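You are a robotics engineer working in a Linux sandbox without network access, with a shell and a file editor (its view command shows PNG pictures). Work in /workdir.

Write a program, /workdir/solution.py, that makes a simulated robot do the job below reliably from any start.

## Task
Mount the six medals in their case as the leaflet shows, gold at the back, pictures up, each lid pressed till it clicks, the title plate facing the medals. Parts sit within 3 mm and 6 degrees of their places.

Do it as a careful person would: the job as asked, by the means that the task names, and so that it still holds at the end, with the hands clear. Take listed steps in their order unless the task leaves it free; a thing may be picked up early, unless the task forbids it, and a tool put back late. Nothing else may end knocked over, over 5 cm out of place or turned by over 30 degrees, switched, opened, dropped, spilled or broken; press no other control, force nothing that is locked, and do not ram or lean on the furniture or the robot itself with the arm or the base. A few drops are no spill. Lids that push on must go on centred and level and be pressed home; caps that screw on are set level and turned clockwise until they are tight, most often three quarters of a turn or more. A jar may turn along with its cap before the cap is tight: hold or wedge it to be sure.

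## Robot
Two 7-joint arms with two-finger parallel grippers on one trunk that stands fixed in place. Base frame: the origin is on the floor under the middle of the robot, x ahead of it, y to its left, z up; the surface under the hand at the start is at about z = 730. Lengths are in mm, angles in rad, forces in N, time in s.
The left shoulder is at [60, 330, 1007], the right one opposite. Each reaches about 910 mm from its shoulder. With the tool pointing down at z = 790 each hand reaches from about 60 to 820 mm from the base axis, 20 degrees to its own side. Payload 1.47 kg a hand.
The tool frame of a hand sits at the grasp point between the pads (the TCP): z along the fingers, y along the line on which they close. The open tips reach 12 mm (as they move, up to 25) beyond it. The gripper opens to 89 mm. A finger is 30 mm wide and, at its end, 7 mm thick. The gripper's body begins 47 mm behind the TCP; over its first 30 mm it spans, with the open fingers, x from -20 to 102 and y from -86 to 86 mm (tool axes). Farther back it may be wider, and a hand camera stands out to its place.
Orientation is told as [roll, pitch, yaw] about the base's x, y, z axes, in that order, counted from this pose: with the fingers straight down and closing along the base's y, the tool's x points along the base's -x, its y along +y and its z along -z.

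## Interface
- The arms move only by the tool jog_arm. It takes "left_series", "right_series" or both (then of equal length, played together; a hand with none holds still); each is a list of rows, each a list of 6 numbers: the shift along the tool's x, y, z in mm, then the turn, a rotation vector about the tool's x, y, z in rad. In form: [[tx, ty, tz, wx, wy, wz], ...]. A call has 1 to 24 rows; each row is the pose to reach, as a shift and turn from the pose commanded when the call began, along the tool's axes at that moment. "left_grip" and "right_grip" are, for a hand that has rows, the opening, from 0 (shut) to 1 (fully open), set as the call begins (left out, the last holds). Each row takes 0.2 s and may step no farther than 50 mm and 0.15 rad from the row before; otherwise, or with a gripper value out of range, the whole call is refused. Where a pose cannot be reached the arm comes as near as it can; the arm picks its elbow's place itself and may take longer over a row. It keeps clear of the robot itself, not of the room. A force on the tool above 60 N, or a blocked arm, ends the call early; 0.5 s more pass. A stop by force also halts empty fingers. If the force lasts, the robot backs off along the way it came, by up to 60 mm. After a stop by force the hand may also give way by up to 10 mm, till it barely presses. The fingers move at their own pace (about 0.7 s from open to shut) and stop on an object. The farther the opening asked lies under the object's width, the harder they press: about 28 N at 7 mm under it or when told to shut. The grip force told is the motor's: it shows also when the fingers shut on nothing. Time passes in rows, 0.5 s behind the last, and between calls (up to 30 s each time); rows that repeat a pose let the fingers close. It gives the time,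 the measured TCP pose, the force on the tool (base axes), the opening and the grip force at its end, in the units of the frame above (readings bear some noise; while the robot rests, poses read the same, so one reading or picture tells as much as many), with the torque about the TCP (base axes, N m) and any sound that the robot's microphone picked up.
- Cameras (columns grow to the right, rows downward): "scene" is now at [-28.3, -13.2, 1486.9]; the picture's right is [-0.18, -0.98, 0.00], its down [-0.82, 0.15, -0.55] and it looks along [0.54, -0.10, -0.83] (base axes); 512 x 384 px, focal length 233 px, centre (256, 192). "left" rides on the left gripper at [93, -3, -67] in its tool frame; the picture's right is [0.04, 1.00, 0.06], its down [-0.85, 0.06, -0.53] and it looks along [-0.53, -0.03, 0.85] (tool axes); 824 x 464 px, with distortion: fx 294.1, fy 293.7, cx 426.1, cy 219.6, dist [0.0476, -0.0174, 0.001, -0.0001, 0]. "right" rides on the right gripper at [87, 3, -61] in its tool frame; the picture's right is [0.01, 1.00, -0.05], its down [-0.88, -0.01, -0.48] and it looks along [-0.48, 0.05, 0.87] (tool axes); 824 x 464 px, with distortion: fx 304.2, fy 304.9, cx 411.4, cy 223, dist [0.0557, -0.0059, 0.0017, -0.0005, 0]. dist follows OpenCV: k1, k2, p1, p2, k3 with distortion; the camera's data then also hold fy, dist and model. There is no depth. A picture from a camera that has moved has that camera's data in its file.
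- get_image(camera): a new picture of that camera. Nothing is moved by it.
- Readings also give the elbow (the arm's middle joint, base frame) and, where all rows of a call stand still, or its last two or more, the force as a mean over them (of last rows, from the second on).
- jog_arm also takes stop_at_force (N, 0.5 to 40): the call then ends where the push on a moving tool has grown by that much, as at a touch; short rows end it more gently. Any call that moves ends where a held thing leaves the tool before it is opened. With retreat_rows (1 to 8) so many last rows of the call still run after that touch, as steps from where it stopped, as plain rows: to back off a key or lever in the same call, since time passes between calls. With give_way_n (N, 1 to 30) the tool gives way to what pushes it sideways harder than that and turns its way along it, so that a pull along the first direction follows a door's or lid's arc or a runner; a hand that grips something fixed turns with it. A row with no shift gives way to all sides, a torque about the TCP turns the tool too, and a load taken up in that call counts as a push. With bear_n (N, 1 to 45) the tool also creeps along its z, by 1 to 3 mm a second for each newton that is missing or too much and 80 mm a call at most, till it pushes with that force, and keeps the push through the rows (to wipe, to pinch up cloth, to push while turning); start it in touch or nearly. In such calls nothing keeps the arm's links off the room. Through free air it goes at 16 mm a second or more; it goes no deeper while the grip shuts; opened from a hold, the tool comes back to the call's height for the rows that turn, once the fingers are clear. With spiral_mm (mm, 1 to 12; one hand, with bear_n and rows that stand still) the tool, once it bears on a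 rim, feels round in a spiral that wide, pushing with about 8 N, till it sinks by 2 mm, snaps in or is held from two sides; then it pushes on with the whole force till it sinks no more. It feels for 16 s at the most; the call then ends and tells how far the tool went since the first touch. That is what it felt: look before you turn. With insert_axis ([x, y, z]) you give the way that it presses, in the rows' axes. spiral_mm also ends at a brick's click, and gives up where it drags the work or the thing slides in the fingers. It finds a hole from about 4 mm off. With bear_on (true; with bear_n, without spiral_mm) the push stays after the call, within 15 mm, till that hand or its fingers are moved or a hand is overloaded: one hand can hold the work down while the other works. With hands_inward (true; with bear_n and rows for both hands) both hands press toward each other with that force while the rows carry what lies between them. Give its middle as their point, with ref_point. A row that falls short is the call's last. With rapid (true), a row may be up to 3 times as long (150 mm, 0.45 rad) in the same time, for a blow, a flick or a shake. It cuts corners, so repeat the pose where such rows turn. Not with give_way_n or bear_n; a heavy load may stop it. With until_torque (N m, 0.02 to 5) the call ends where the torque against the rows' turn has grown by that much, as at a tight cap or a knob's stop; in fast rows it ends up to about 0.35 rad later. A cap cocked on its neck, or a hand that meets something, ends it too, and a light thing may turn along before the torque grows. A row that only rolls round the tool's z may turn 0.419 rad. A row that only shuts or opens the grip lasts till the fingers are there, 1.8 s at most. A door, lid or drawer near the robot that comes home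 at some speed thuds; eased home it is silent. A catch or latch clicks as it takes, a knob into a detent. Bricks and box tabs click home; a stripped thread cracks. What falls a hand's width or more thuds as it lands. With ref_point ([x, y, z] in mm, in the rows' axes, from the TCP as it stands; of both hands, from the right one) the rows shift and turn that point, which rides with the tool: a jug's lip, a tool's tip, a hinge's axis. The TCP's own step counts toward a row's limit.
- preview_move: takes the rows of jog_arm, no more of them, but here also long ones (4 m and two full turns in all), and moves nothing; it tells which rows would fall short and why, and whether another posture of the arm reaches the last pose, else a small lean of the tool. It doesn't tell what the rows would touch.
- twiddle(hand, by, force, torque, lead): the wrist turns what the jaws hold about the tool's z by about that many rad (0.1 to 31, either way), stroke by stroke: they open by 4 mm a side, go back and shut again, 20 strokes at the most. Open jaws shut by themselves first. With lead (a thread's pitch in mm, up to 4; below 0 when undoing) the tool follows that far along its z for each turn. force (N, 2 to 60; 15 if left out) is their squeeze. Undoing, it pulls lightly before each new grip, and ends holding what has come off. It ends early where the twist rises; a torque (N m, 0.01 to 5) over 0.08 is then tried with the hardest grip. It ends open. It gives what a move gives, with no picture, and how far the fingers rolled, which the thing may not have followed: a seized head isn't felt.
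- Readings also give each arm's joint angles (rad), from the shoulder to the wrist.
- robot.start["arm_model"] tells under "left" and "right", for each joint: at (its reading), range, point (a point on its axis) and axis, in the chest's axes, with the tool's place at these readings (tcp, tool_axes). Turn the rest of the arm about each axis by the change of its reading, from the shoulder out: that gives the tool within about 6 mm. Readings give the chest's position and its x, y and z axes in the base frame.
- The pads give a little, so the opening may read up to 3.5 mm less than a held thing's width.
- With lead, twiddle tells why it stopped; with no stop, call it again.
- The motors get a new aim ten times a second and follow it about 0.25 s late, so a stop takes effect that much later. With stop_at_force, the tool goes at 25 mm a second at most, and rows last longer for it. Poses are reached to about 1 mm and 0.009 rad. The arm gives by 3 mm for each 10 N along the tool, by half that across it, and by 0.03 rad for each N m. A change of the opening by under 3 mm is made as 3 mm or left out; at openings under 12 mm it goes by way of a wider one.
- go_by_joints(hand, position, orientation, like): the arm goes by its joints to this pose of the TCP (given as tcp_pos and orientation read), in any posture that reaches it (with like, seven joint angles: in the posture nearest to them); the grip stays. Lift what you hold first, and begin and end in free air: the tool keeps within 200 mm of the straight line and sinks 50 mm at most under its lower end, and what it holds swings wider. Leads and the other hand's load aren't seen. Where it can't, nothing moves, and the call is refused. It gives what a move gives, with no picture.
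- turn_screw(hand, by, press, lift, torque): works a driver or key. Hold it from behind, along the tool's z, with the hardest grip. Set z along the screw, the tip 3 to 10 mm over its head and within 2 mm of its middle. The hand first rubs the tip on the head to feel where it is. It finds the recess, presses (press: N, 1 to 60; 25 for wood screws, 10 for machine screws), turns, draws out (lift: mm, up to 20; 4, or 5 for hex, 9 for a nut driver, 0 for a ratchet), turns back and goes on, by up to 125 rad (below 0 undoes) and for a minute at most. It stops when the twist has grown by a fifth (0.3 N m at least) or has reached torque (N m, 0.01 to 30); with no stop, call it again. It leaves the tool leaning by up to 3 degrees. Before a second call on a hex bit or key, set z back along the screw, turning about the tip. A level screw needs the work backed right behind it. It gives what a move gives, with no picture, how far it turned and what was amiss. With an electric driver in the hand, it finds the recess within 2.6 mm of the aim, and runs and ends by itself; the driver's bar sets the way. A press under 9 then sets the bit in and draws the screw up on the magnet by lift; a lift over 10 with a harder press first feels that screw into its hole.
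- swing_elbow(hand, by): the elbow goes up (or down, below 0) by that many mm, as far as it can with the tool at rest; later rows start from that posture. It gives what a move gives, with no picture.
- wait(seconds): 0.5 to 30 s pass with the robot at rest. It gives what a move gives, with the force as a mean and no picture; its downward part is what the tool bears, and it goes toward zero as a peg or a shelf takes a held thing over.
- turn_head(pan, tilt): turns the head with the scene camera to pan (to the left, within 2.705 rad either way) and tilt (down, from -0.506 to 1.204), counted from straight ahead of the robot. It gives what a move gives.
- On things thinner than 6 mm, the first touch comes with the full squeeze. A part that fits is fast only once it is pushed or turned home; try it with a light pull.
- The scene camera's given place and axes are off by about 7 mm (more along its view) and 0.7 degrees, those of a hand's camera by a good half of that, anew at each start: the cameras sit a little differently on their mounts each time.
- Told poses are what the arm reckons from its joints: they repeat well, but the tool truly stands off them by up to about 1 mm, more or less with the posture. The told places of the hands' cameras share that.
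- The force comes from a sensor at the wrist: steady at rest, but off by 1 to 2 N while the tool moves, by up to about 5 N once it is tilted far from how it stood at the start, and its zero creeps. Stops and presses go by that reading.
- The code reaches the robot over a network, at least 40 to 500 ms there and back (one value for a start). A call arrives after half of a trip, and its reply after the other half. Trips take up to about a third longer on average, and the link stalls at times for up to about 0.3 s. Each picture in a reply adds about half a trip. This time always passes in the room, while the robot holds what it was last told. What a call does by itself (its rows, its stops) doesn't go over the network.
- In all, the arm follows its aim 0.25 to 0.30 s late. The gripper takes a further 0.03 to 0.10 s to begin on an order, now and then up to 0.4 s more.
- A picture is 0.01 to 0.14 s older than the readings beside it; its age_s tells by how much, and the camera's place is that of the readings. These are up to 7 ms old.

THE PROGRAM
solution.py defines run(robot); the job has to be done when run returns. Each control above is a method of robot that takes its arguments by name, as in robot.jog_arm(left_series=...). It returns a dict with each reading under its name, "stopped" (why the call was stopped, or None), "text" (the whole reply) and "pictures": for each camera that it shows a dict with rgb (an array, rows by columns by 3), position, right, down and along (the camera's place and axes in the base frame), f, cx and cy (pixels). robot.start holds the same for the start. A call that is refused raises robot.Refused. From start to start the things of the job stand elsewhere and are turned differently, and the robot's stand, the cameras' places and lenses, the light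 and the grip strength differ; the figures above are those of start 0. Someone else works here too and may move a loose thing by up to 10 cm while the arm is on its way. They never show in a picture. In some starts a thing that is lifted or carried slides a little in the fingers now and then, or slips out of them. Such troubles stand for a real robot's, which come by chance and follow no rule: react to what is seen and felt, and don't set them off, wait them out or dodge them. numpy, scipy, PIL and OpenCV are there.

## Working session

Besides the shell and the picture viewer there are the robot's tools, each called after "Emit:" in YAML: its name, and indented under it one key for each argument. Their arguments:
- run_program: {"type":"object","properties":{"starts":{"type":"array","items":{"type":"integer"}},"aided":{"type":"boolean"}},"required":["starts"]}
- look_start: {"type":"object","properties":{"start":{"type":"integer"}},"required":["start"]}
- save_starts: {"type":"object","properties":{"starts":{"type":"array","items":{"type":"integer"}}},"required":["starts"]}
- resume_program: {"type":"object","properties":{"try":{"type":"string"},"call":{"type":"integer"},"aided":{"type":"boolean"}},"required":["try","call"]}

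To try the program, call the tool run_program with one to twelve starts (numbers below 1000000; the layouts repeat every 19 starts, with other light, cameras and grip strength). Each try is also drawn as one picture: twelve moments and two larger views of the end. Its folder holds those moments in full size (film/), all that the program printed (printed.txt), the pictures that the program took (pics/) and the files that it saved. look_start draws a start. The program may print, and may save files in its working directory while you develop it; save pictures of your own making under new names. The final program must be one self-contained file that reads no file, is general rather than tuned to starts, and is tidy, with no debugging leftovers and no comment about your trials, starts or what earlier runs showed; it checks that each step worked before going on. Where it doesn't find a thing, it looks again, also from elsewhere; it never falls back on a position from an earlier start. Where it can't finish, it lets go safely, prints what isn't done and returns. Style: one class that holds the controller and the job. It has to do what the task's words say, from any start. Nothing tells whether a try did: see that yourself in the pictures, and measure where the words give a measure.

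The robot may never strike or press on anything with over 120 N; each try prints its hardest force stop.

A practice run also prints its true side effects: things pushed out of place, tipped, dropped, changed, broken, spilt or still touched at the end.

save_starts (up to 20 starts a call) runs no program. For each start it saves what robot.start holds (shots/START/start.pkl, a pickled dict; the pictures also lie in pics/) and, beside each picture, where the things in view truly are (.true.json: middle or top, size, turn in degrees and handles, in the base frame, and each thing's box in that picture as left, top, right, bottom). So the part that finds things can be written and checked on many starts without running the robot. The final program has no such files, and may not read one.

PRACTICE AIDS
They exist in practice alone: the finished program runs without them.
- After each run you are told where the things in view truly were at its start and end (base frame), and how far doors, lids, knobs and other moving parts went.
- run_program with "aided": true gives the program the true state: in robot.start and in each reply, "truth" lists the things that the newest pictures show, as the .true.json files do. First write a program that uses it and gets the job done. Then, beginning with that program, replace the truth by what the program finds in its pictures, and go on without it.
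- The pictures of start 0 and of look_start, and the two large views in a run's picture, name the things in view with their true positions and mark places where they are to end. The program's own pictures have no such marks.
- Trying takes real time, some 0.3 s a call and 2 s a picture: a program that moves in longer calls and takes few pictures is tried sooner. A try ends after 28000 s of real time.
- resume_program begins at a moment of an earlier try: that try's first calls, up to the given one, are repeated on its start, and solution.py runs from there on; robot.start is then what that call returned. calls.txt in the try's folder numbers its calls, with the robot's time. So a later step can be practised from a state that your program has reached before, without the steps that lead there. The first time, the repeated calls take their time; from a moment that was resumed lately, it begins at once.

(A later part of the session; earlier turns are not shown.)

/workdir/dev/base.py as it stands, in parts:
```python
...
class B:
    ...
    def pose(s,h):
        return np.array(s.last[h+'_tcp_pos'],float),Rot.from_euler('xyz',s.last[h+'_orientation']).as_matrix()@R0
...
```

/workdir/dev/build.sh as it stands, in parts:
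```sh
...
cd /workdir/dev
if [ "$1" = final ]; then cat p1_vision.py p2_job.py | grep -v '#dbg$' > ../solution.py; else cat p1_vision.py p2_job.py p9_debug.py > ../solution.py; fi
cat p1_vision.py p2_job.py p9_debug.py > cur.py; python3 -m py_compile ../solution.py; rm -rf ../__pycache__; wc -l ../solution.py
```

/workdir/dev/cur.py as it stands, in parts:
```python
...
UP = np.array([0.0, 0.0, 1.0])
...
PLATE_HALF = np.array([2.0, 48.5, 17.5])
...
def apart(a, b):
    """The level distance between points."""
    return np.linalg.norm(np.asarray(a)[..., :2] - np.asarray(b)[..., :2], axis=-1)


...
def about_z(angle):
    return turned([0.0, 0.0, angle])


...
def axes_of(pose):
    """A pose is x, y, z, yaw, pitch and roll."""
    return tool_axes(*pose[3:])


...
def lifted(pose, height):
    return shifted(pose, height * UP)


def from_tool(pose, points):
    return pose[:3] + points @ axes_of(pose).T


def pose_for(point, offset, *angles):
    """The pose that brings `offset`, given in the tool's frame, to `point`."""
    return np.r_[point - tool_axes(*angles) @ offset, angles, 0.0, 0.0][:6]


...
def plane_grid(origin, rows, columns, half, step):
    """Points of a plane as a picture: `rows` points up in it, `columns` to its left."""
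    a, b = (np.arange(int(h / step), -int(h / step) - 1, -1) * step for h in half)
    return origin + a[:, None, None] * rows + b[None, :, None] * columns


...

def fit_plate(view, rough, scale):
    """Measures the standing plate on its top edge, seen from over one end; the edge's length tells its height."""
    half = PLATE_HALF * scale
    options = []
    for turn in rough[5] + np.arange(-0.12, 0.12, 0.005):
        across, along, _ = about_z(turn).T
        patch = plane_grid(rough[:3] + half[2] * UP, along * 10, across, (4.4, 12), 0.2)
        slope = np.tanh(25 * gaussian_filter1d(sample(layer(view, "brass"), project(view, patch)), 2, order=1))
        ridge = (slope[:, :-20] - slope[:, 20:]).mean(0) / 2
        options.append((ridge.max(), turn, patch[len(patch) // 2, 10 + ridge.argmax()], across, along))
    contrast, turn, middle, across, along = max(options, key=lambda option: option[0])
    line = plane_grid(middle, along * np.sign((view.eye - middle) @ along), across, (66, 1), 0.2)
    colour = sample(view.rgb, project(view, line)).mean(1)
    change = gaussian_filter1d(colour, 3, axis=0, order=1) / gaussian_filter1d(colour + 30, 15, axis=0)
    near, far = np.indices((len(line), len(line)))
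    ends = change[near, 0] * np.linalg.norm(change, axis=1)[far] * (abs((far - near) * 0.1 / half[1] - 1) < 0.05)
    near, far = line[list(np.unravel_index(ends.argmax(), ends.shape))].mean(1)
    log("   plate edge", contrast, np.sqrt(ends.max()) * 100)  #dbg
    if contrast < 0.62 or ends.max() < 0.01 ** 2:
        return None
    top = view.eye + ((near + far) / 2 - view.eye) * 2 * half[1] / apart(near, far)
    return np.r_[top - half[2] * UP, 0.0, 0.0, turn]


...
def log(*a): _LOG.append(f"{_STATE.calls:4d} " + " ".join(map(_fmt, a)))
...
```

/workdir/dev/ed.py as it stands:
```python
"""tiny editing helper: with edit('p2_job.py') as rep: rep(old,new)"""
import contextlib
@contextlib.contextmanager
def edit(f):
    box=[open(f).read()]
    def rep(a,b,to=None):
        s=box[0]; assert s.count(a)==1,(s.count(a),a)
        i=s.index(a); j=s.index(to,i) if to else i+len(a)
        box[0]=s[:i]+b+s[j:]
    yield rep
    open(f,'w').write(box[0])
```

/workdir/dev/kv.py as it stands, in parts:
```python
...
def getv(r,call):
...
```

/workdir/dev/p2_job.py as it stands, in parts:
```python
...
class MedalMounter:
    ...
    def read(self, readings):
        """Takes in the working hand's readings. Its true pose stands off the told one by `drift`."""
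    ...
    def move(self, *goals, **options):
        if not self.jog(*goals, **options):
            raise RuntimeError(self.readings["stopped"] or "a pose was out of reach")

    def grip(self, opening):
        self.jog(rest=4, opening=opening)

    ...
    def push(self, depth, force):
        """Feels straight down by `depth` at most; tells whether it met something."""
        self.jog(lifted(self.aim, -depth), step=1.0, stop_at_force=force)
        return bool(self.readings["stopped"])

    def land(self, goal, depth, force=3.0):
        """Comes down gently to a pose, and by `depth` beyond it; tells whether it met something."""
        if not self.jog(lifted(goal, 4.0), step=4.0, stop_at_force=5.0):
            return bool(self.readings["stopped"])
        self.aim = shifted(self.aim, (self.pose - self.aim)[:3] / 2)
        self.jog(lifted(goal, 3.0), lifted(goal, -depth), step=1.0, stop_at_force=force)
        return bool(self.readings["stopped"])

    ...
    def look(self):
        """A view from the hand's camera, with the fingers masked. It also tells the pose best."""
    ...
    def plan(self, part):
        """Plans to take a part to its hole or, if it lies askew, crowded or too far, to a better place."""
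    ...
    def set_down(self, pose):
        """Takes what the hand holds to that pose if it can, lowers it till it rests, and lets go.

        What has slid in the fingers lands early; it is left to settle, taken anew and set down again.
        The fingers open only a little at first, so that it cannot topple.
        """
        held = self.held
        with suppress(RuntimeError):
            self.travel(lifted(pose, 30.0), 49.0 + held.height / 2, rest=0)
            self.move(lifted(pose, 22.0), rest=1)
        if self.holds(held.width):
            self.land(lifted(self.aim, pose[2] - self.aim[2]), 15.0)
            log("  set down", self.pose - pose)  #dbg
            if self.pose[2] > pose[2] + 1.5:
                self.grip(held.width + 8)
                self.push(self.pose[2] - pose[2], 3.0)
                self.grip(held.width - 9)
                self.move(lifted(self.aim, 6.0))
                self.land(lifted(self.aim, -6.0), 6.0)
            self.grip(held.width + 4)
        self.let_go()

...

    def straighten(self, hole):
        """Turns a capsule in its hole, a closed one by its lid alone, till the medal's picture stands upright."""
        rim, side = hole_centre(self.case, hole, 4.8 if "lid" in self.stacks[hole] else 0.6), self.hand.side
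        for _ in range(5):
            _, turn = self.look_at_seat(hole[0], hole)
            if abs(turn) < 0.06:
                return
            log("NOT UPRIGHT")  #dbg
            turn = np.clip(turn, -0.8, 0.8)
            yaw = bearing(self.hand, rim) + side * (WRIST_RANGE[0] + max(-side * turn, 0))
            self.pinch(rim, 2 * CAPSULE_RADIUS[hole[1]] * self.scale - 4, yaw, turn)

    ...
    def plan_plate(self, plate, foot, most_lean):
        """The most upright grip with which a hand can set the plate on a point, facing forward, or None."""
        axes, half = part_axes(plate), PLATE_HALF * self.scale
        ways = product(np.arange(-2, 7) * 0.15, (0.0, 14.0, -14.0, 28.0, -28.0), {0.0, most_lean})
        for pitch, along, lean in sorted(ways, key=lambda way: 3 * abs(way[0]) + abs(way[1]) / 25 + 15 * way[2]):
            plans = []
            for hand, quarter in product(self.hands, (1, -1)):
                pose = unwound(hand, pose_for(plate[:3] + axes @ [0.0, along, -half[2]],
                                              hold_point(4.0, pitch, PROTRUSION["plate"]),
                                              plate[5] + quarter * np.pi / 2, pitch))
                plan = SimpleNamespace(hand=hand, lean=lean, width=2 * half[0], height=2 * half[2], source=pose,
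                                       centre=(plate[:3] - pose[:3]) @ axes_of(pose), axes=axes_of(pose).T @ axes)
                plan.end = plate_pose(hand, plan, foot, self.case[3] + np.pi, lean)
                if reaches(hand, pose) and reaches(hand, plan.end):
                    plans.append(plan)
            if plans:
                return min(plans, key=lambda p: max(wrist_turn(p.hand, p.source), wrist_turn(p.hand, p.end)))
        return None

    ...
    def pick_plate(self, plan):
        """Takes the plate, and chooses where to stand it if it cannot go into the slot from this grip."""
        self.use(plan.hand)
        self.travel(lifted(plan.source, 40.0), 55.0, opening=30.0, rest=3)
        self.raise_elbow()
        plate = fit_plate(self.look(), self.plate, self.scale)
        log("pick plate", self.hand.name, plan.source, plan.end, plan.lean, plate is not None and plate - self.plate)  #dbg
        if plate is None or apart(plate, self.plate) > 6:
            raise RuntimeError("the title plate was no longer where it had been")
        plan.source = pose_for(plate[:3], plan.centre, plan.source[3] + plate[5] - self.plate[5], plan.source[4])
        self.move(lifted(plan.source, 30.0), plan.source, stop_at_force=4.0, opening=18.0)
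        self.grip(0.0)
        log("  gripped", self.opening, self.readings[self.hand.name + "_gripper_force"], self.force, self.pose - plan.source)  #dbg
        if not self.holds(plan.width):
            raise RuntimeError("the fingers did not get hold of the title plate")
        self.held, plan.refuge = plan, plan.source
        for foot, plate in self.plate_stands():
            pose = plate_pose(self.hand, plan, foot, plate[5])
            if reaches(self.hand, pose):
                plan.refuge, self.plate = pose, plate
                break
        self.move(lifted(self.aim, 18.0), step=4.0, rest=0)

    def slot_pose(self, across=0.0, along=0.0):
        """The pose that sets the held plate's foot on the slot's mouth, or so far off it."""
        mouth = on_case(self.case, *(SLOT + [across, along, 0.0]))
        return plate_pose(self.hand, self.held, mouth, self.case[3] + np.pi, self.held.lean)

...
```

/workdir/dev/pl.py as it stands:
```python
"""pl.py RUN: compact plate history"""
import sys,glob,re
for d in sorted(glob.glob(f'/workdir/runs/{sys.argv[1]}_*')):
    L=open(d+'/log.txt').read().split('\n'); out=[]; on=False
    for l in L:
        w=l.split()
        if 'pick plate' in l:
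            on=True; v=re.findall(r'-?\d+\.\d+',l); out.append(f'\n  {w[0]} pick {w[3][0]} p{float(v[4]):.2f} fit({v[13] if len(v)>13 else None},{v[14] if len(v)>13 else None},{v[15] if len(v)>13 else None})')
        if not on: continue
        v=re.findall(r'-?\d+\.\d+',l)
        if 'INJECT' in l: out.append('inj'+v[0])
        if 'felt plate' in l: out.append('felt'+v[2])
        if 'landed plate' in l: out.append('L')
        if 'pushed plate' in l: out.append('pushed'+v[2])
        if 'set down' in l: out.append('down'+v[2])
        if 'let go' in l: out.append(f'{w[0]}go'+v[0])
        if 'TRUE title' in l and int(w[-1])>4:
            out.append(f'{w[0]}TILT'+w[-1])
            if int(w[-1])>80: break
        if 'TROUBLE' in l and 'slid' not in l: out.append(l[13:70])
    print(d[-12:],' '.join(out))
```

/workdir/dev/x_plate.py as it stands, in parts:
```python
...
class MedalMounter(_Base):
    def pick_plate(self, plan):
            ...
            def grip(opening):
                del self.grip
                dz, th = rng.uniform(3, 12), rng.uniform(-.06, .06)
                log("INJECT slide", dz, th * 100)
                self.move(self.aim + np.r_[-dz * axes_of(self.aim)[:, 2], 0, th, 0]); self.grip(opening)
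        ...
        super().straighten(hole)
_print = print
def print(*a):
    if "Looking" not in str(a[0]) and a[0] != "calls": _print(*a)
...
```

View /workdir/dev/m.png

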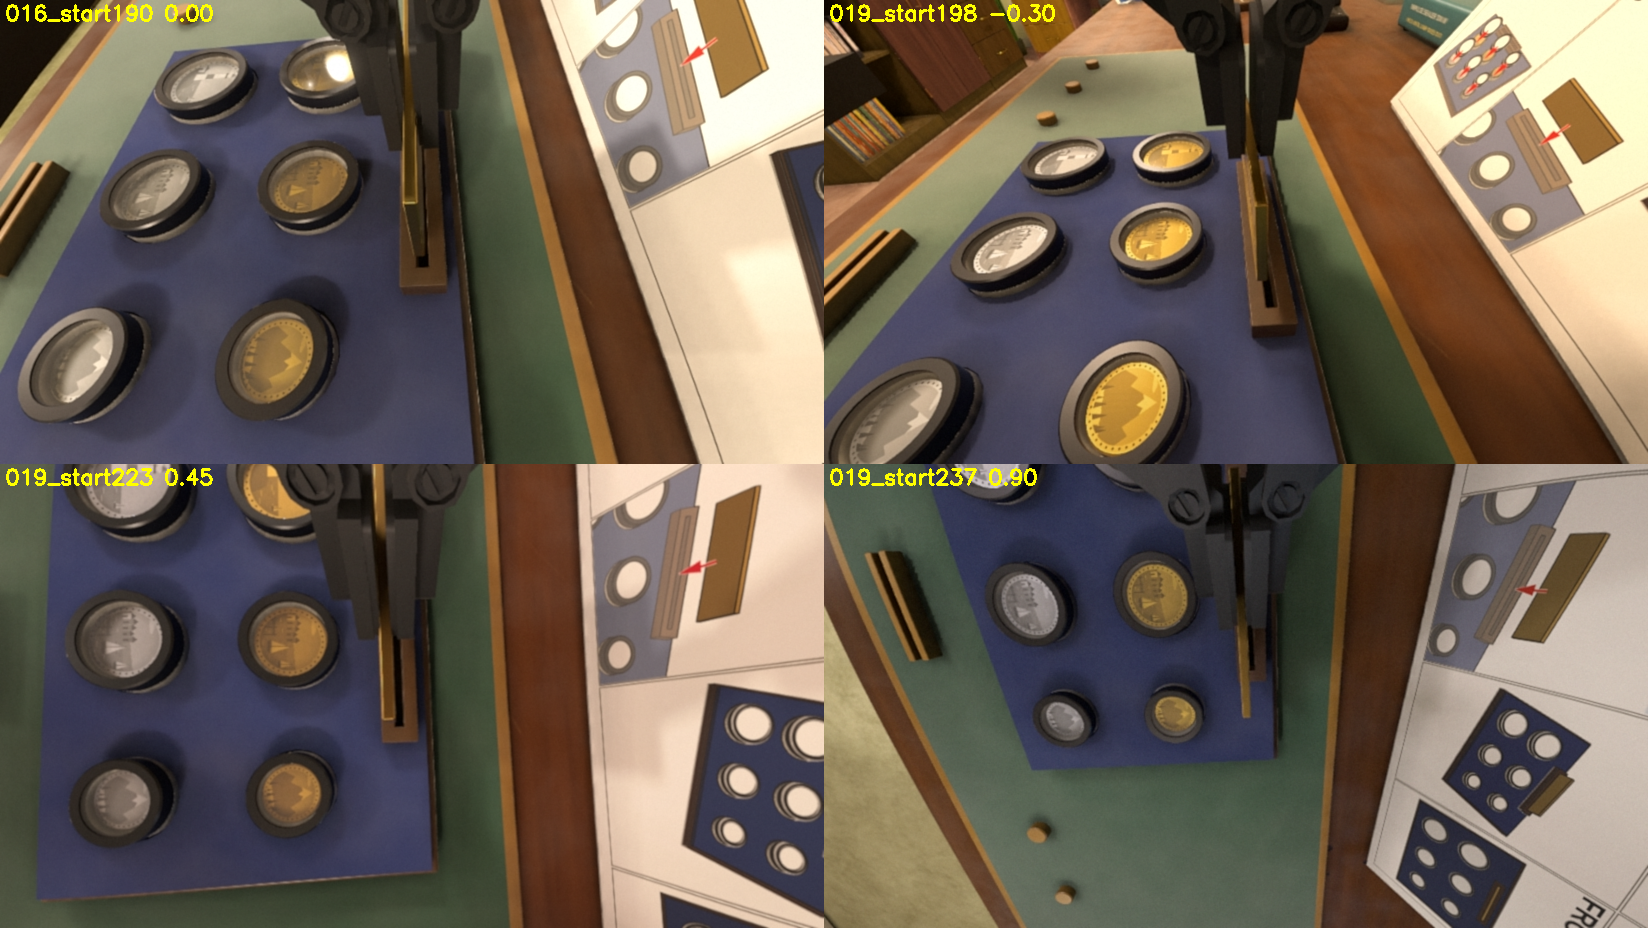

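```bash
cd /workdir/dev
python3 - <<'E'
from ed import edit
with edit("p1_vision.py") as rep:
    rep('''def fit_plate(view, rough, scale):
    """Measures the standing plate on its top edge, seen from over one end; the edge's length tells its height."""
    half = PLATE_HALF * scale
    options = []
    for turn in rough[5] + np.arange(-0.12, 0.12, 0.005):
        across, along, _ = about_z(turn).T
        patch = plane_grid(rough[:3] + half[2] * UP, along * 10, across, (4.4, 12), 0.2)
''','''def top_edge(view, near, rough_turn):
    """The contrast, the turn and a point of the bright strip that the plate's top edge shows."""
    options = []
    for turn in rough_turn + np.arange(-0.12, 0.12, 0.005):
        across, along, _ = about_z(turn).T
        patch = plane_grid(near, along * 10, across, (4.4, 12), 0.2)
''')
    rep('''ridge.argmax()], across, along))
    contrast, turn, middle, across, along = max(options, key=lambda option: option[0])
''','''ridge.argmax()]))
    return max(options, key=lambda option: option[0])


def fit_plate(view, rough, scale):
    """Measures the standing plate on its top edge, seen from over one end; the edge's length tells its height."""
    half = PLATE_HALF * scale
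    contrast, turn, middle = top_edge(view, rough[:3] + half[2] * UP, rough[5])
    across, along, _ = about_z(turn).T
''')
with edit("p2_job.py") as rep:
    rep('''        """Takes what the hand holds to that pose if it can, lowers it till it rests, and lets go.

        What has slid in the fingers lands early; it is left to settle, taken anew and set down again.
        The fingers open only a little at first, so that it cannot topple.
        """
''','''        """Takes what the hand holds to that pose if it can, lowers it till it rests, and lets go."""
''')
    rep('''            if self.pose[2] > pose[2] + 1.5:
                self.grip(held.width + 8)
                self.push(self.pose[2] - pose[2], 3.0)
                self.grip(held.width - 9)
                self.move(lifted(self.aim, 6.0))
                self.land(lifted(self.aim, -6.0), 6.0)
            self.grip(held.width + 4)
''','''            if held.part is None:
                self.steady_plate(max(self.pose[2] - pose[2], 0.0))
''')
    rep('''                plan = SimpleNamespace(hand=hand, lean=lean, width=2 * half[0], height=2 * half[2], source=pose,
                                       centre=(plate[:3] - pose[:3]) @ axes_of(pose), axes=axes_of(pose).T @ axes)
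''','''                plan = SimpleNamespace(hand=hand, part=None, width=2 * half[0], height=2 * half[2], lean=lean,
                                       source=pose, centre=(plate[:3] - pose[:3]) @ axes_of(pose),
                                       axes=axes_of(pose).T @ axes)
''')
    rep('''        plan.source = pose_for(plate[:3], plan.centre, plan.source[3] + plate[5] - self.plate[5], plan.source[4])
''','''        if abs(plate[2] - self.plate[2]) < 3:
            plan.source = pose_for(plate[:3], plan.centre, plan.source[3] + plate[5] - self.plate[5], plan.source[4])
''')
    rep('''    def slot_pose(self, across''','''    def steady_plate(self, depth):
        """Goes deeper round the standing plate and opens by degrees; sets it up anew if it leans on a finger."""
        held = self.held
        self.grip(held.width + 4)
        self.push(depth, 3.0)
        for _ in range(4):
            self.grip(held.width + 10)
            view = self.look()
            top = np.r_[from_tool(view.pose, held.centre)[:2], self.mat + held.height]
            contrast, _, edge = top_edge(view, top, view.pose[3] + np.pi / 2)
            log("  stands?", contrast, apart(edge, top))  #dbg
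            if contrast > 0.5 and apart(edge, top) < 2.5:
                return
            self.grip(0.0)
            self.move(lifted(self.aim, 6.0))
            self.land(lifted(self.aim, -6.0), 6.0)
            self.grip(held.width + 4)

    def slot_pose(self, across''')
E
python3 - <<'E'
import re
s=open('/workdir/dev/pl.py').read()
s=s.replace("        if 'let go' in l","        if 'stands?' in l: out.append(f'S({v[0]},{v[1]})')\n        if 'let go' in l")
open('/workdir/dev/pl.py','w').write(s)
s=open('/workdir/dev/x_plate.py').read()
a=s.index('    def straighten'); b=s.index('_print = print')
s=s[:a]+s[b:]
s=s.replace('rng.uniform(3, 12)','rng.uniform(5, 12)')
open('/workdir/dev/x_plate.py','w').write(s)
E
cat cur.py | head; cat > t45.py <<'E'
from kv import *
for r,cs in (('019_start198',[831,868,1052]),('019_start223',[656,692,944]),('019_start237',[736,809,883]),('016_start190',[508])):
  for c in cs:
    v,j,h=getv(r,c); top=from_tool(v.pose,j.held.centre)+17.5*UP
    ct,t,e=top_edge(v,top,v.pose[3]+np.pi/2); print(r,c,round(ct,2),round(apart(e,top),2))
E
python3 t45.py; cat p1_vision.py p2_job.py p9_debug.py x_plate.py > ../solution.py
```

```text
"""Mounts six medals in their case: capsules, gold, silver, lids, title plate.

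Lengths are in mm and angles in rad. The set's measures are given for scale 1;
the scale itself, all heights and the cameras' errors are measured in each run.
"""
from contextlib import suppress
from itertools import product
from types import SimpleNamespace

import cv2Traceback (most recent call last):
  File "/workdir/dev/t45.py", line 5, in <module>
    ct,t,e=top_edge(v,top,v.pose[3]+np.pi/2); print(r,c,round(ct,2),round(apart(e,top),2))
           ^^^^^^^^
NameError: name 'top_edge' is not defined
```

```bash
cd /workdir/dev && cat build.sh; ./build.sh; python3 t45.py; cat p1_vision.py p2_job.py p9_debug.py x_plate.py > ../solution.py
```

```text
#!/bin/sh
# build.sh [final]
cd /workdir/dev
if [ "$1" = final ]; then cat p1_vision.py p2_job.py | grep -v '#dbg$' > ../solution.py; else cat p1_vision.py p2_job.py p9_debug.py > ../solution.py; fi
cat p1_vision.py p2_job.py p9_debug.py > cur.py; python3 -m py_compile ../solution.py; rm -rf ../__pycache__; wc -l ../solution.py
1760 ../solution.py
019_start198 831 0.56 0.2
019_start198 868 0.57 0.2
019_start198 1052 0.62 0.0
019_start223 656 0.98 0.4
019_start223 692 0.57 0.2
019_start223 944 0.57 0.2
019_start237 736 0.41 8.0
019_start237 809 0.44 1.0
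019_start237 883 0.42 1.0
016_start190 508 0.73 0.6
```

```bash
cd /workdir/dev && python3 - <<'E'
from ed import edit
with edit("p2_job.py") as rep:
    rep('''            contrast, _, edge = top_edge(view, top, view.pose[3] + np.pi / 2)
            log("  stands?", contrast, apart(edge, top))  #dbg
            if contrast > 0.5 and apart(edge, top) < 2.5:
''','''            *_, edge = top_edge(view, top, view.pose[3] + np.pi / 2)
            log("  stands?", _[0], apart(edge, top))  #dbg
            if apart(edge, top) < 2.5:
''')
E
./build.sh; cat p1_vision.py p2_job.py p9_debug.py x_plate.py > ../solution.py
```

```text
1760 ../solution.py
```

Emit:
run_program:
  starts: [237,223,218,198,204,123,190]
  aided: true

```text
start 237: the program ran to its end; ended at 1623 s after 868 calls; force stops 0; side effects: none; picture: runs/020_start237/film.png
truly, at the start (base frame, mm): large capsule middle [774.0, 363.0, 753.0], turned 10.0 degrees; large gold medal middle [545.0, 220.0, 758.0], turned -101.0 degrees; large capsule middle [691.0, -249.0, 753.0], turned -77.0 degrees; large silver medal middle [612.0, -325.0, 758.0], turned 75.0 degrees; medium capsule middle [484.0, 327.0, 753.0], turned -10.0 degrees; medium gold medal middle [561.0, 139.0, 758.0], turned 102.0 degrees; medium capsule middle [489.0, 160.0, 753.0], turned 60.0 degrees; medium silver medal middle [603.0, -240.0, 758.0], turned 110.0 degrees; small capsule middle [756.0, -440.0, 753.0], turned -77.0 degrees; small gold medal middle [535.0, 306.0, 758.0], turned 98.0 degrees; small capsule middle [650.0, 212.0, 753.0], turned -81.0 degrees; small silver medal middle [617.0, -409.0, 758.0], turned 85.0 degrees; title plate middle [564.0, -34.0, 765.0], turned 101.0 degrees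; large capsule lid middle [800.0, -321.0, 751.0], turned 164.0 degrees; large capsule lid middle [612.0, 282.0, 751.0], turned 131.0 degrees; medium capsule lid middle [857.0, -375.0, 751.0], turned -9.0 degrees
truly, at the end (base frame, mm): large capsule middle [712.0, 42.0, 766.0], turned -5.0 degrees; large gold medal middle [712.0, 41.0, 769.0], turned -84.0 degrees; large capsule middle [638.0, 32.0, 766.0], turned -58.0 degrees; large silver medal middle [638.0, 32.0, 769.0], turned -83.0 degrees; medium capsule middle [720.0, -39.0, 766.0], turned -29.0 degrees; medium gold medal middle [720.0, -38.0, 769.0], turned -83.0 degrees; medium capsule middle [647.0, -48.0, 766.0], turned 62.0 degrees; medium silver medal middle [647.0, -48.0, 769.0], turned -82.0 degrees; small capsule middle [729.0, -113.0, 766.0], turned -51.0 degrees; small gold medal middle [729.0, -112.0, 769.0], turned -82.0 degrees; small capsule middle [656.0, -120.0, 766.0], turned -82.0 degrees; small silver medal middle [655.0, -119.0, 769.0], turned -81.0 degrees; title plate middle [772.0, -29.0, 783.0], turned -83.0 degrees; large capsule lid middle [638.0, 32.0, 772.0], turned -171.0 degrees; large capsule lid middle [712.0, 42.0, 772.0], turned 124.0 degrees; medium capsule lid middle [720.0, -39.0, 772.0], turned 8.0 degrees
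The medals and the title plate are mounted.

start 223: the program ran to its end; ended at 1831 s after 891 calls; force stops 0; side effects: none; picture: runs/020_start223/film.png
truly, at the start (base frame, mm): large capsule middle [591.0, 338.0, 756.0], turned 101.0 degrees; large gold medal middle [583.0, -284.0, 761.0], turned -85.0 degrees; large capsule middle [783.0, -293.0, 756.0], turned 92.0 degrees; large silver medal middle [524.0, 261.0, 761.0], turned 68.0 degrees; medium capsule middle [453.0, 301.0, 756.0], turned -51.0 degrees; medium gold medal middle [573.0, -199.0, 761.0], turned -87.0 degrees; medium capsule middle [447.0, 172.0, 752.0], turned -74.0 degrees; medium silver medal middle [532.0, 177.0, 761.0], turned -97.0 degrees; small capsule middle [719.0, -368.0, 756.0], turned -120.0 degrees; small gold medal middle [596.0, -369.0, 761.0], turned 81.0 degrees; small capsule middle [749.0, 390.0, 756.0], turned -77.0 degrees; small silver medal middle [508.0, 341.0, 761.0], turned 116.0 degrees; title plate middle [511.0, -29.0, 767.0], turned 106.0 degrees; large capsule lid middle [601.0, 224.0, 754.0], turned 87.0 degrees; large capsule lid middle [682.0, -215.0, 754.0], turned 171.0 degrees; medium capsule lid middle [845.0, -341.0, 754.0], turned 34.0 degrees
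truly, at the end (base frame, mm): large capsule middle [684.0, 80.0, 769.0], turned 87.0 degrees; large gold medal middle [684.0, 80.0, 771.0], turned -85.0 degrees; large capsule middle [611.0, 70.0, 769.0], turned 119.0 degrees; large silver medal middle [612.0, 70.0, 771.0], turned -82.0 degrees; medium capsule middle [693.0, 1.0, 769.0], turned -57.0 degrees; medium gold medal middle [694.0, 0.0, 771.0], turned -82.0 degrees; medium capsule middle [621.0, -8.0, 769.0], turned -69.0 degrees; medium silver medal middle [621.0, -8.0, 771.0], turned -85.0 degrees; small capsule middle [702.0, -72.0, 769.0], turned -104.0 degrees; small gold medal middle [701.0, -72.0, 771.0], turned -83.0 degrees; small capsule middle [630.0, -80.0, 769.0], turned -101.0 degrees; small silver medal middle [630.0, -80.0, 771.0], turned -82.0 degrees; title plate middle [744.0, 11.0, 786.0], turned -83.0 degrees; large capsule lid middle [684.0, 80.0, 774.0], turned 86.0 degrees; large capsule lid middle [611.0, 70.0, 774.0], turned -164.0 degrees; medium capsule lid middle [693.0, 1.0, 774.0], turned 56.0 degrees
The medals and the title plate are mounted.

start 218: the program ran to its end; ended at 1768 s after 959 calls; force stops 0; side effects: none; picture: runs/020_start218/film.png
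truly, at the start (base frame, mm): large capsule middle [774.0, 363.0, 753.0], turned 10.0 degrees; large gold medal middle [545.0, 220.0, 758.0], turned -101.0 degrees; large capsule middle [691.0, -249.0, 753.0], turned -77.0 degrees; large silver medal middle [612.0, -325.0, 758.0], turned 75.0 degrees; medium capsule middle [484.0, 326.0, 753.0], turned -10.0 degrees; medium gold medal middle [561.0, 139.0, 758.0], turned 102.0 degrees; medium capsule middle [489.0, 160.0, 753.0], turned 60.0 degrees; medium silver medal middle [603.0, -240.0, 758.0], turned 110.0 degrees; small capsule middle [756.0, -440.0, 753.0], turned -77.0 degrees; small gold medal middle [535.0, 306.0, 758.0], turned 98.0 degrees; small capsule middle [650.0, 212.0, 753.0], turned -81.0 degrees; small silver medal middle [617.0, -409.0, 758.0], turned 85.0 degrees; title plate middle [564.0, -34.0, 765.0], turned 101.0 degrees; large capsule lid middle [800.0, -321.0, 751.0], turned 164.0 degrees; large capsule lid middle [612.0, 282.0, 751.0], turned 131.0 degrees; medium capsule lid middle [857.0, -375.0, 751.0], turned -9.0 degrees
truly, at the end (base frame, mm): large capsule middle [711.0, 41.0, 766.0], turned -6.0 degrees; large gold medal middle [711.0, 41.0, 769.0], turned -84.0 degrees; large capsule middle [638.0, 32.0, 766.0], turned -59.0 degrees; large silver medal middle [637.0, 32.0, 769.0], turned -82.0 degrees; medium capsule middle [721.0, -39.0, 766.0], turned -13.0 degrees; medium gold medal middle [721.0, -39.0, 769.0], turned -81.0 degrees; medium capsule middle [647.0, -47.0, 766.0], turned -77.0 degrees; medium silver medal middle [647.0, -48.0, 769.0], turned -82.0 degrees; small capsule middle [729.0, -112.0, 766.0], turned -59.0 degrees; small gold medal middle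 [729.0, -112.0, 769.0], turned -81.0 degrees; small capsule middle [656.0, -120.0, 766.0], turned -82.0 degrees; small silver medal middle [656.0, -120.0, 769.0], turned -83.0 degrees; title plate middle [772.0, -29.0, 783.0], turned -83.0 degrees; large capsule lid middle [638.0, 32.0, 772.0], turned -172.0 degrees; large capsule lid middle [711.0, 41.0, 772.0], turned 123.0 degrees; medium capsule lid middle [721.0, -39.0, 772.0], turned 9.0 degrees
The medals and the title plate are mounted.

start 198: the program ran to its end; ended at 1722 s after 911 calls; force stops 0; side effects: none; picture: runs/020_start198/film.png
truly, at the start (base frame, mm): large capsule middle [780.0, 84.0, 746.0], turned 12.0 degrees; large gold medal middle [538.0, -352.0, 750.0], turned 100.0 degrees; large capsule middle [512.0, 103.0, 746.0], turned 68.0 degrees; large silver medal middle [586.0, 184.0, 750.0], turned 107.0 degrees; medium capsule middle [611.0, -379.0, 746.0], turned 137.0 degrees; medium gold medal middle [574.0, 100.0, 750.0], turned -73.0 degrees; medium capsule middle [816.0, 169.0, 746.0], turned 84.0 degrees; medium silver medal middle [548.0, -272.0, 750.0], turned -73.0 degrees; small capsule middle [739.0, -288.0, 746.0], turned 111.0 degrees; small gold medal middle [530.0, -421.0, 750.0], turned 77.0 degrees; small capsule middle [606.0, -482.0, 746.0], turned 71.0 degrees; small silver medal middle [590.0, 264.0, 750.0], turned -108.0 degrees; title plate middle [534.0, -80.0, 757.0], turned 85.0 degrees; large capsule lid middle [691.0, -355.0, 744.0], turned 9.0 degrees; large capsule lid middle [629.0, -267.0, 744.0], turned 174.0 degrees; medium capsule lid middle [759.0, -447.0, 744.0], turned 80.0 degrees
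truly, at the end (base frame, mm): large capsule middle [703.0, -22.0, 758.0], turned 6.0 degrees; large gold medal middle [704.0, -22.0, 760.0], turned -96.0 degrees; large capsule middle [633.0, -16.0, 758.0], turned 66.0 degrees; large silver medal middle [633.0, -17.0, 760.0], turned -95.0 degrees; medium capsule middle [696.0, -99.0, 758.0], turned 156.0 degrees; medium gold medal middle [696.0, -98.0, 760.0], turned -95.0 degrees; medium capsule middle [626.0, -92.0, 758.0], turned 39.0 degrees; medium silver medal middle [626.0, -91.0, 760.0], turned -96.0 degrees; small capsule middle [690.0, -169.0, 758.0], turned 120.0 degrees; small gold medal middle [690.0, -169.0, 760.0], turned -95.0 degrees; small capsule middle [619.0, -162.0, 758.0], turned 116.0 degrees; small silver medal middle [619.0, -162.0, 760.0], turned -94.0 degrees; title plate middle [746.0, -99.0, 774.0], turned -95.0 degrees; large capsule lid middle [703.0, -22.0, 763.0], turned 25.0 degrees; large capsule lid middle [633.0, -16.0, 763.0], turned -177.0 degrees; medium capsule lid middle [696.0, -99.0, 763.0], turned 104.0 degrees
truly, parts that move: library seal press lever turns from 0 (shut) to 26 (open) degrees: -0 at the start, -0 to -0 on the way, -0 at the end; library seal press seal die slides from 0 (shut) to 16 (open) mm: -0 at the start, -0 to -0 on the way, -0 at the end; desk right top drawer slides from 0 (shut) to 360 (open) mm: 48.5 at the start, 48.5 to 48.5 on the way, 48.5 at the end
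The medals and the title plate are mounted.

start 204: the program ran to its end; ended at 1505 s after 831 calls; force stops 0; side effects: none; picture: runs/020_start204/film.png
truly, at the start (base frame, mm): large capsule middle [591.0, 338.0, 756.0], turned 101.0 degrees; large gold medal middle [583.0, -284.0, 761.0], turned -85.0 degrees; large capsule middle [783.0, -293.0, 756.0], turned 92.0 degrees; large silver medal middle [524.0, 261.0, 761.0], turned 68.0 degrees; medium capsule middle [453.0, 301.0, 756.0], turned -51.0 degrees; medium gold medal middle [573.0, -199.0, 761.0], turned -87.0 degrees; medium capsule middle [447.0, 172.0, 752.0], turned -74.0 degrees; medium silver medal middle [532.0, 177.0, 761.0], turned -97.0 degrees; small capsule middle [719.0, -368.0, 756.0], turned -120.0 degrees; small gold medal middle [596.0, -369.0, 761.0], turned 81.0 degrees; small capsule middle [749.0, 390.0, 756.0], turned -77.0 degrees; small silver medal middle [508.0, 341.0, 761.0], turned 116.0 degrees; title plate middle [511.0, -29.0, 767.0], turned 106.0 degrees; large capsule lid middle [601.0, 224.0, 754.0], turned 87.0 degrees; large capsule lid middle [682.0, -215.0, 754.0], turned 171.0 degrees; medium capsule lid middle [845.0, -341.0, 754.0], turned 34.0 degrees
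truly, at the end (base frame, mm): large capsule middle [684.0, 80.0, 769.0], turned 88.0 degrees; large gold medal middle [683.0, 80.0, 771.0], turned -83.0 degrees; large capsule middle [611.0, 70.0, 769.0], turned 108.0 degrees; large silver medal middle [612.0, 70.0, 771.0], turned -84.0 degrees; medium capsule middle [693.0, 1.0, 769.0], turned -59.0 degrees; medium gold medal middle [693.0, 0.0, 771.0], turned -81.0 degrees; medium capsule middle [620.0, -8.0, 769.0], turned -72.0 degrees; medium silver medal middle [620.0, -8.0, 771.0], turned -84.0 degrees; small capsule middle [702.0, -72.0, 769.0], turned -101.0 degrees; small gold medal middle [702.0, -72.0, 771.0], turned -84.0 degrees; small capsule middle [630.0, -80.0, 769.0], turned -101.0 degrees; small silver medal middle [629.0, -79.0, 771.0], turned -82.0 degrees; title plate middle [744.0, 10.0, 786.0], turned -83.0 degrees; large capsule lid middle [684.0, 80.0, 774.0], turned 86.0 degrees; large capsule lid middle [611.0, 70.0, 774.0], turned -164.0 degrees; medium capsule lid middle [693.0, 1.0, 774.0], turned 55.0 degrees
The medals and the title plate are mounted.

start 123: the program ran to its end; ended at 1806 s after 1088 calls; force stops 0; side effects: none; picture: runs/020_start123/film.png
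truly, at the start (base frame, mm): large capsule middle [774.0, 363.0, 753.0], turned 10.0 degrees; large gold medal middle [545.0, 220.0, 758.0], turned -101.0 degrees; large capsule middle [691.0, -249.0, 753.0], turned -77.0 degrees; large silver medal middle [612.0, -325.0, 758.0], turned 75.0 degrees; medium capsule middle [484.0, 327.0, 753.0], turned -10.0 degrees; medium gold medal middle [561.0, 139.0, 758.0], turned 102.0 degrees; medium capsule middle [489.0, 160.0, 753.0], turned 60.0 degrees; medium silver medal middle [603.0, -240.0, 758.0], turned 110.0 degrees; small capsule middle [756.0, -440.0, 753.0], turned -77.0 degrees; small gold medal middle [535.0, 306.0, 758.0], turned 98.0 degrees; small capsule middle [650.0, 212.0, 753.0], turned -81.0 degrees; small silver medal middle [617.0, -409.0, 758.0], turned 85.0 degrees; title plate middle [564.0, -34.0, 765.0], turned 101.0 degrees; large capsule lid middle [800.0, -321.0, 751.0], turned 164.0 degrees; large capsule lid middle [612.0, 282.0, 751.0], turned 131.0 degrees; medium capsule lid middle [857.0, -375.0, 751.0], turned -9.0 degrees
truly, at the end (base frame, mm): large capsule middle [711.0, 41.0, 766.0], turned -4.0 degrees; large gold medal middle [711.0, 42.0, 769.0], turned -86.0 degrees; large capsule middle [638.0, 32.0, 766.0], turned -60.0 degrees; large silver medal middle [638.0, 32.0, 769.0], turned -81.0 degrees; medium capsule middle [721.0, -39.0, 766.0], turned -14.0 degrees; medium gold medal middle [720.0, -39.0, 769.0], turned -81.0 degrees; medium capsule middle [647.0, -47.0, 766.0], turned 61.0 degrees; medium silver medal middle [647.0, -47.0, 769.0], turned -81.0 degrees; small capsule middle [729.0, -112.0, 766.0], turned -49.0 degrees; small gold medal middle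 [729.0, -112.0, 769.0], turned -84.0 degrees; small capsule middle [655.0, -120.0, 766.0], turned -72.0 degrees; small silver medal middle [655.0, -120.0, 769.0], turned -80.0 degrees; title plate middle [641.0, 161.0, 749.0], turned -83.0 degrees; large capsule lid middle [638.0, 32.0, 772.0], turned -171.0 degrees; large capsule lid middle [711.0, 41.0, 772.0], turned 122.0 degrees; medium capsule lid middle [721.0, -39.0, 772.0], turned 16.0 degrees
truly, parts that move: library seal press lever turns from 0 (shut) to 26 (open) degrees: -0 at the start, -0 to -0 on the way, -0 at the end
Not done: title plate

start 190: the program ran to its end; ended at 1540 s after 865 calls; force stops 0; side effects: none; picture: runs/020_start190/film.png
truly, at the start (base frame, mm): large capsule middle [467.0, -360.0, 748.0], turned 175.0 degrees; large gold medal middle [406.0, 135.0, 753.0], turned -58.0 degrees; large capsule middle [590.0, 24.0, 748.0], turned 124.0 degrees; large silver medal middle [373.0, -416.0, 753.0], turned -72.0 degrees; medium capsule middle [610.0, -523.0, 748.0], turned -28.0 degrees; medium gold medal middle [380.0, -339.0, 753.0], turned 81.0 degrees; medium capsule middle [475.0, -438.0, 748.0], turned 34.0 degrees; medium silver medal middle [402.0, 54.0, 753.0], turned -79.0 degrees; small capsule middle [608.0, 236.0, 748.0], turned -68.0 degrees; small gold medal middle [372.0, -501.0, 753.0], turned 63.0 degrees; small capsule middle [457.0, -511.0, 748.0], turned 78.0 degrees; small silver medal middle [409.0, 215.0, 753.0], turned 74.0 degrees; title plate middle [337.0, -153.0, 759.0], turned 69.0 degrees; large capsule lid middle [557.0, -447.0, 746.0], turned -101.0 degrees; large capsule lid middle [473.0, 170.0,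 746.0], turned -120.0 degrees; medium capsule lid middle [639.0, 182.0, 746.0], turned 161.0 degrees
truly, at the end (base frame, mm): large capsule middle [534.0, -76.0, 761.0], turned -164.0 degrees; large gold medal middle [534.0, -75.0, 763.0], turned -90.0 degrees; large capsule middle [462.0, -73.0, 761.0], turned 120.0 degrees; large silver medal middle [462.0, -72.0, 763.0], turned -96.0 degrees; medium capsule middle [457.0, -150.0, 761.0], turned 9.0 degrees; medium gold medal middle [530.0, -155.0, 763.0], turned -94.0 degrees; medium capsule middle [531.0, -155.0, 761.0], turned 63.0 degrees; medium silver medal middle [457.0, -150.0, 763.0], turned -92.0 degrees; small capsule middle [526.0, -228.0, 761.0], turned -126.0 degrees; small gold medal middle [525.0, -228.0, 763.0], turned -93.0 degrees; small capsule middle [453.0, -223.0, 761.0], turned 121.0 degrees; small silver medal middle [453.0, -223.0, 763.0], turned -90.0 degrees; title plate middle [582.0, -153.0, 778.0], turned -93.0 degrees; large capsule lid middle [462.0, -73.0, 766.0], turned -74.0 degrees; large capsule lid middle [534.0, -76.0, 766.0], turned -121.0 degrees; medium capsule lid middle [531.0, -155.0, 766.0], turned 152.0 degrees
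The medals and the title plate are mounted.
```

```bash
cd /workdir/dev && python3 pl.py 020 | cut -c1-230; python3 st.py 020 | sed 's/TROUBLE the title plate had slid in the fingers//g' | cut -c1-600
```

```text
020_start123 
  655 pick l p0.00 fit(-0.16,-0.15,0.50) inj11.32 down16.67 S(1.00,0.40) 667go14.10 
  678 pick l p0.90 fit(0.23,-0.05,2.35) inj7.69 felt-6.88 down6.79 S(0.96,0.40) 695go14.10 
  711 pick l p0.90 fit(0.48,-3.12,-6.09) inj9.37 felt-10.27 down10.92 S(0.97,0.00) 727go14.10 
  743 pick l p0.90 fit(0.29,-0.55,2.04) inj11.53 felt-8.81 down9.19 S(0.92,0.20) 760go14.10 
  776 pick l p0.90 fit(2.84,-19.11,-8.22) the title plate was no longer where it had been  777go30.10 
  793 pick l p0.90 fit(0.57,-1.48,-0.59) inj5.72 felt-4.93 down4.97 S(0.99,0.00) 811go14.10 
  827 pick l p0.90 fit(0.66,-0.40,2.35) inj10.60 felt-7.79 down7.66 843TILT8 S(0.74,1.40) 844go14.10 845TILT14 846TILT90
020_start190 
  551 pick r p0.00 fit(-0.05,0.52,0.67) inj11.36 felt-10.91 down10.82 S(0.99,0.20) 568go14.00 
  584 pick r p0.00 fit(0.21,-0.12,-0.24) inj11.79 felt-12.21 down12.39 597TILT7 599TILT13 S(0.64,5.00) S(0.90,0.60) 607go14.00 
  623 pick r p0.00 fit(-0.21,-0.20,-0.01) inj6.33 felt-6.89 down6.60 S(0.86,0.80) 640go14.00 
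  656 pick r p0.00 fit(-0.02,-0.41,-0.01) inj9.41 felt-10.31 down9.79 S(0.92,1.60) 672go14.00 
  688 pick r p0.00 fit(-0.00,-0.30,-0.24) inj10.94 felt-10.76 down11.49 S(0.67,5.00) S(0.90,0.60) 711go14.00 
  727 pick r p0.00 fit(0.01,0.48,0.21) inj11.91 felt-11.43 down11.23 S(0.67,4.80) S(0.83,0.60) 750go14.00 
  766 pick r p0.00 fit(0.01,0.58,0.44) inj7.20 felt-6.95 down6.46 S(0.67,4.80) S(0.81,0.00) 790go14.00 
  806 pick r p0.00 fit(-0.03,-0.32,0.21) inj11.52 felt-11.41 down11.03 S(0.66,4.80) S(0.88,0.60) 829go14.00 
  845 pick r p0.00 fit(-0.59,-0.07,-0.24) felt0.61 L pushed9.50 857go4.00 861go88.40
020_start198 
  599 pick r p-0.30 fit(-0.96,0.34,0.14) inj6.96 felt-10.86 down10.21 614TILT6 615TILT12 S(0.84,4.80) S(0.80,0.60) 623go14.00 
  640 pick r p-0.30 fit(-1.38,-1.31,0.68) inj8.48 felt-8.10 down11.26 S(0.78,1.00) 657go14.00 
  674 pick r p-0.30 fit(-0.92,-0.96,0.68) inj8.88 felt-8.12 down7.98 S(0.79,1.00) 691go14.00 
  708 pick r p-0.30 fit(-0.89,-0.71,0.32) inj5.16 felt-6.49 down5.94 S(0.76,0.60) 725go14.00 
  742 pick r p-0.30 fit(-1.14,-0.93,0.68) inj7.71 felt-10.68 down12.44 S(0.79,0.60) 758go14.00 
  775 pick r p-0.30 fit(-0.65,-0.41,0.14) inj6.63 felt-10.59 down10.14 S(0.87,4.80) S(0.78,1.00) 798go14.00 
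  815 pick r p-0.30 fit(-0.95,-1.22,0.50) inj10.49 felt-10.26 down11.89 S(0.84,4.80) S(0.79,0.60) 838go14.00 
  855 pick r p-0.30 fit(-0.94,-0.93,0.68) inj5.04 felt-5.72 down5.55 S(0.78,0.60) 873go14.00 
  890 pick r p-0.30 fit(-0.61,-0.09,-0.05) felt0.56 L pushed9.29 902go3.50 907go88.90
020_start204 
  544 pick l p-0.30 fit(-0.50,1.72,0.27) inj5.14 felt-5.67 down4.88 S(0.96,0.00) 562go13.90 
  578 pick l p0.45 fit(0.25,-0.32,-0.42) inj8.98 felt-9.13 down9.16 S(0.94,0.40) 595go13.90 
  611 pick l p0.45 fit(-0.37,-0.19,-0.41) inj6.90 felt-5.10 down5.43 S(0.99,0.20) 629go13.90 
  645 pick l p0.45 fit(-0.00,0.04,-0.11) inj10.91 felt-11.02 down11.55 S(0.99,0.20) 661go13.90 
  677 pick l p0.45 fit(0.02,-0.16,-0.11) inj5.52 felt-4.12 down4.00 S(0.98,0.40) 695go13.90 
  711 pick l p0.45 fit(-0.18,-0.18,-0.11) inj9.77 felt-6.62 down6.66 S(0.95,0.60) 728go13.90 
  744 pick l p0.45 fit(0.22,-0.14,-0.11) inj5.94 felt-4.89 down4.92 S(0.98,0.40) 762go13.90 
  778 pick l p0.45 fit(-0.39,0.01,-0.42) inj8.75 felt-7.50 down7.25 S(0.96,0.60) 795go13.90 
  811 pick l p0.45 fit(-0.17,-0.17,-0.42) felt1.20 L pushed9.23 823go4.10 827go88.80
020_start218 
  702 pick l p0.00 fit(0.18,0.11,0.04) inj7.64 down7.05 S(0.95,0.00) 713go14.00 
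  724 pick l p0.90 fit(-0.09,-0.77,0.38) inj10.82 felt-7.29 down7.34 S(0.92,0.40) 741go14.00 
  757 pick l p0.90 fit(0.09,-0.21,1.68) inj9.39 felt-6.65 down7.61 S(0.95,0.40) 774go14.00 
  790 pick l p0.90 fit(0.31,-0.25,1.99) inj8.63 felt-6.11 down6.62 S(0.93,0.40) 807go14.00 
  823 pick l p0.90 fit(0.09,-0.19,1.67) inj6.63 felt-10.67 down11.33 S(0.98,0.60) 839go14.00 
  855 pick l p0.90 fit(0.10,-3.83,-7.85) inj8.60 felt-5.99 down6.32 S(0.92,0.60) 872go14.00 
  888 pick l p0.90 fit(1.63,-11.73,7.53) the title plate was no longer where it had been  889go29.70 
  905 pick l p0.90 fit(0.10,-0.48,1.02) inj7.09 felt-5.99 down5.58 S(0.96,0.60) 923go14.00 
  939 pick l p0.90 fit(0.03,0.26,1.34) felt-1.04 L pushed9.74 951go3.90 955go88.30
020_start223 
  586 pick l p-0.30 fit(-0.32,0.39,-0.04) inj5.82 felt-6.03 down6.19 S(0.99,0.00) 605go14.00 
  621 pick l p0.45 fit(0.05,-0.38,0.50) inj9.03 felt-9.59 down9.07 S(0.96,0.20) 638go14.00 
  654 pick l p0.45 fit(0.25,-0.36,0.50) inj10.24 felt-10.42 down9.48 S(0.95,0.40) 670go14.00 
  686 pick l p0.45 fit(-0.00,0.03,-0.07) inj9.44 stopped in row 5 (left hand): the held thing left the too 691go0.00 
  707 pick l p0.45 fit(-0.17,-0.20,0.50) inj7.42 felt-8.04 down7.81 S(0.96,0.20) 724go14.00 
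  740 pick l p0.45 fit(0.24,-0.35,0.22) inj9.58 felt-9.08 down7.89 S(0.96,0.20) 756go14.00 
  772 pick l p0.45 fit(0.20,0.05,0.22) inj6.13 felt-7.74 down7.77 S(0.97,0.20) 789go14.00 
  805 pick l p0.45 fit(-0.00,0.03,-0.07) inj5.65 felt-6.60 down6.20 S(0.97,0.20) 823go14.00 
  839 pick l p0.45 fit(0.05,-0.37,0.22) felt-3.30 849TILT5 850TILT5 851TILT5 down9.58 S(0.95,0.20) 855go14.00 
  871 pick l p0.45 fit(0.03,-0.18,0.22) felt-0.02 L pushed9.71 883go4.00 887go88.80
020_start237 
  592 pick l p0.00 fit(-0.23,0.14,-0.21) inj6.21 down7.23 S(1.00,0.00) 604go14.00 
  615 pick l p0.90 fit(0.03,-0.16,1.00) inj9.48 felt-6.24 down5.94 S(0.95,0.20) 633go14.00 
  649 pick l p0.90 fit(0.18,0.10,2.30) inj7.07 felt-6.96 down7.12 S(0.99,0.40) 666go14.00 
  682 pick l p0.90 fit(0.24,-1.97,-3.71) inj5.64 felt-4.28 down5.10 S(0.99,0.00) 699go14.00 
  715 pick l p0.90 fit(0.42,-2.09,-4.78) inj11.04 felt-6.66 down7.44 S(0.99,0.20) 732go14.00 
  748 pick l p0.90 fit(-0.01,0.06,1.65) inj10.33 felt-7.40 down7.56 S(0.99,0.40) 765go14.00 
  781 pick l p0.90 fit(0.41,-0.17,1.97) inj11.84 felt-8.17 down8.37 S(0.92,0.20) 798go14.00 
  814 pick l p0.90 fit(0.40,-0.09,1.65) inj8.52 felt-6.05 down6.79 S(0.99,0.40) 832go14.00 
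  848 pick l p0.90 fit(-0.04,0.47,2.30) felt-1.45 L pushed9.83 860go4.10 864go88.30
123 334 NOT UPRIGHT; 378 held medal 0.03,0.04 tilt 0.08 s0.81; 384 NOT UPRIGHT; 559 held lid 2.74,-0.78 tilt 0.11 s0.57; 563 held lid 1.09,-1.02 tilt 0.04 s0.54; 571 held lid -0.09,0.01 tilt 0.04 s0.59; 575 held lid 0.95,-0.82 tilt 0.02 s0.55; 578 TROUBLE in insert deliver; 578 TROUBLE a part did not go into its seat; 687 ; 719 ; 752 ; 776 TROUBLE the title plate was no longer where it had been; 802 ; 836 ; 890 TROUBLE the title plate was not found; 933 TROUBLE the title plate was not found; 992 TROUBLE the title plate was no longer where it had been; 1045 TROUBLE the title plate was no longer
190 107 TROUBLE a part was not where it had been seen; 227 held medal -1.36,-1.64 tilt 0.01 s0.87; 358 held lid 1.57,-0.33 tilt 0.00 s0.95; 445 held lid 1.61,-0.5 tilt 0.01 s0.92; 475 TROUBLE in insert ove; 475 TROUBLE stopped in row 3 (right hand): the held thing left the tool; th; 560 ; 592 ; 632 ; 664 ; 696 ; 735 ; 775 ; 814 
198 166 TROUBLE a part was not where it had been seen; 188 TROUBLE in insert move; 188 TROUBLE stopped in row 4 (left hand): the held thing left the tool; the; 339 NOT UPRIGHT; 449 held lid 1.33,-0.09 tilt 0.00 s0.96; 608 ; 649 ; 683 ; 717 ; 750 ; 783 ; 823 ; 864 
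204 116 TROUBLE in insert ve; 554 ; 587 ; 620 ; 653 ; 686 ; 720 ; 753 ; 787 
218 180 TROUBLE in insert move; 180 TROUBLE stopped in row 7 (left hand): the held thing left the tool; the; 350 held medal 0.43,0.33 tilt 0.08 s0.84; 398 NOT UPRIGHT; 402 TROUBLE stopped in row 2 (right hand): the held thing left the tool; th; 415 TROUBLE a part was not where it had been seen; 424 TROUBLE none known gold; 733 ; 766 ; 799 ; 831 ; 864 ; 888 TROUBLE the title plate was no longer where it had been; 914 
223 107 TROUBLE a part was not where it had been seen; 158 TROUBLE a part was not where it had been seen; 307 NOT UPRIGHT; 336 NOT UPRIGHT; 596 ; 630 ; 662 ; 690 TROUBLE stopped in row 5 (left hand): the held thing left the tool; the; 716 ; 748 ; 781 ; 814 ; 847 
237 271 NOT UPRIGHT; 624 ; 658 ; 691 ; 724 ; 757 ; 790 ; 823 
```

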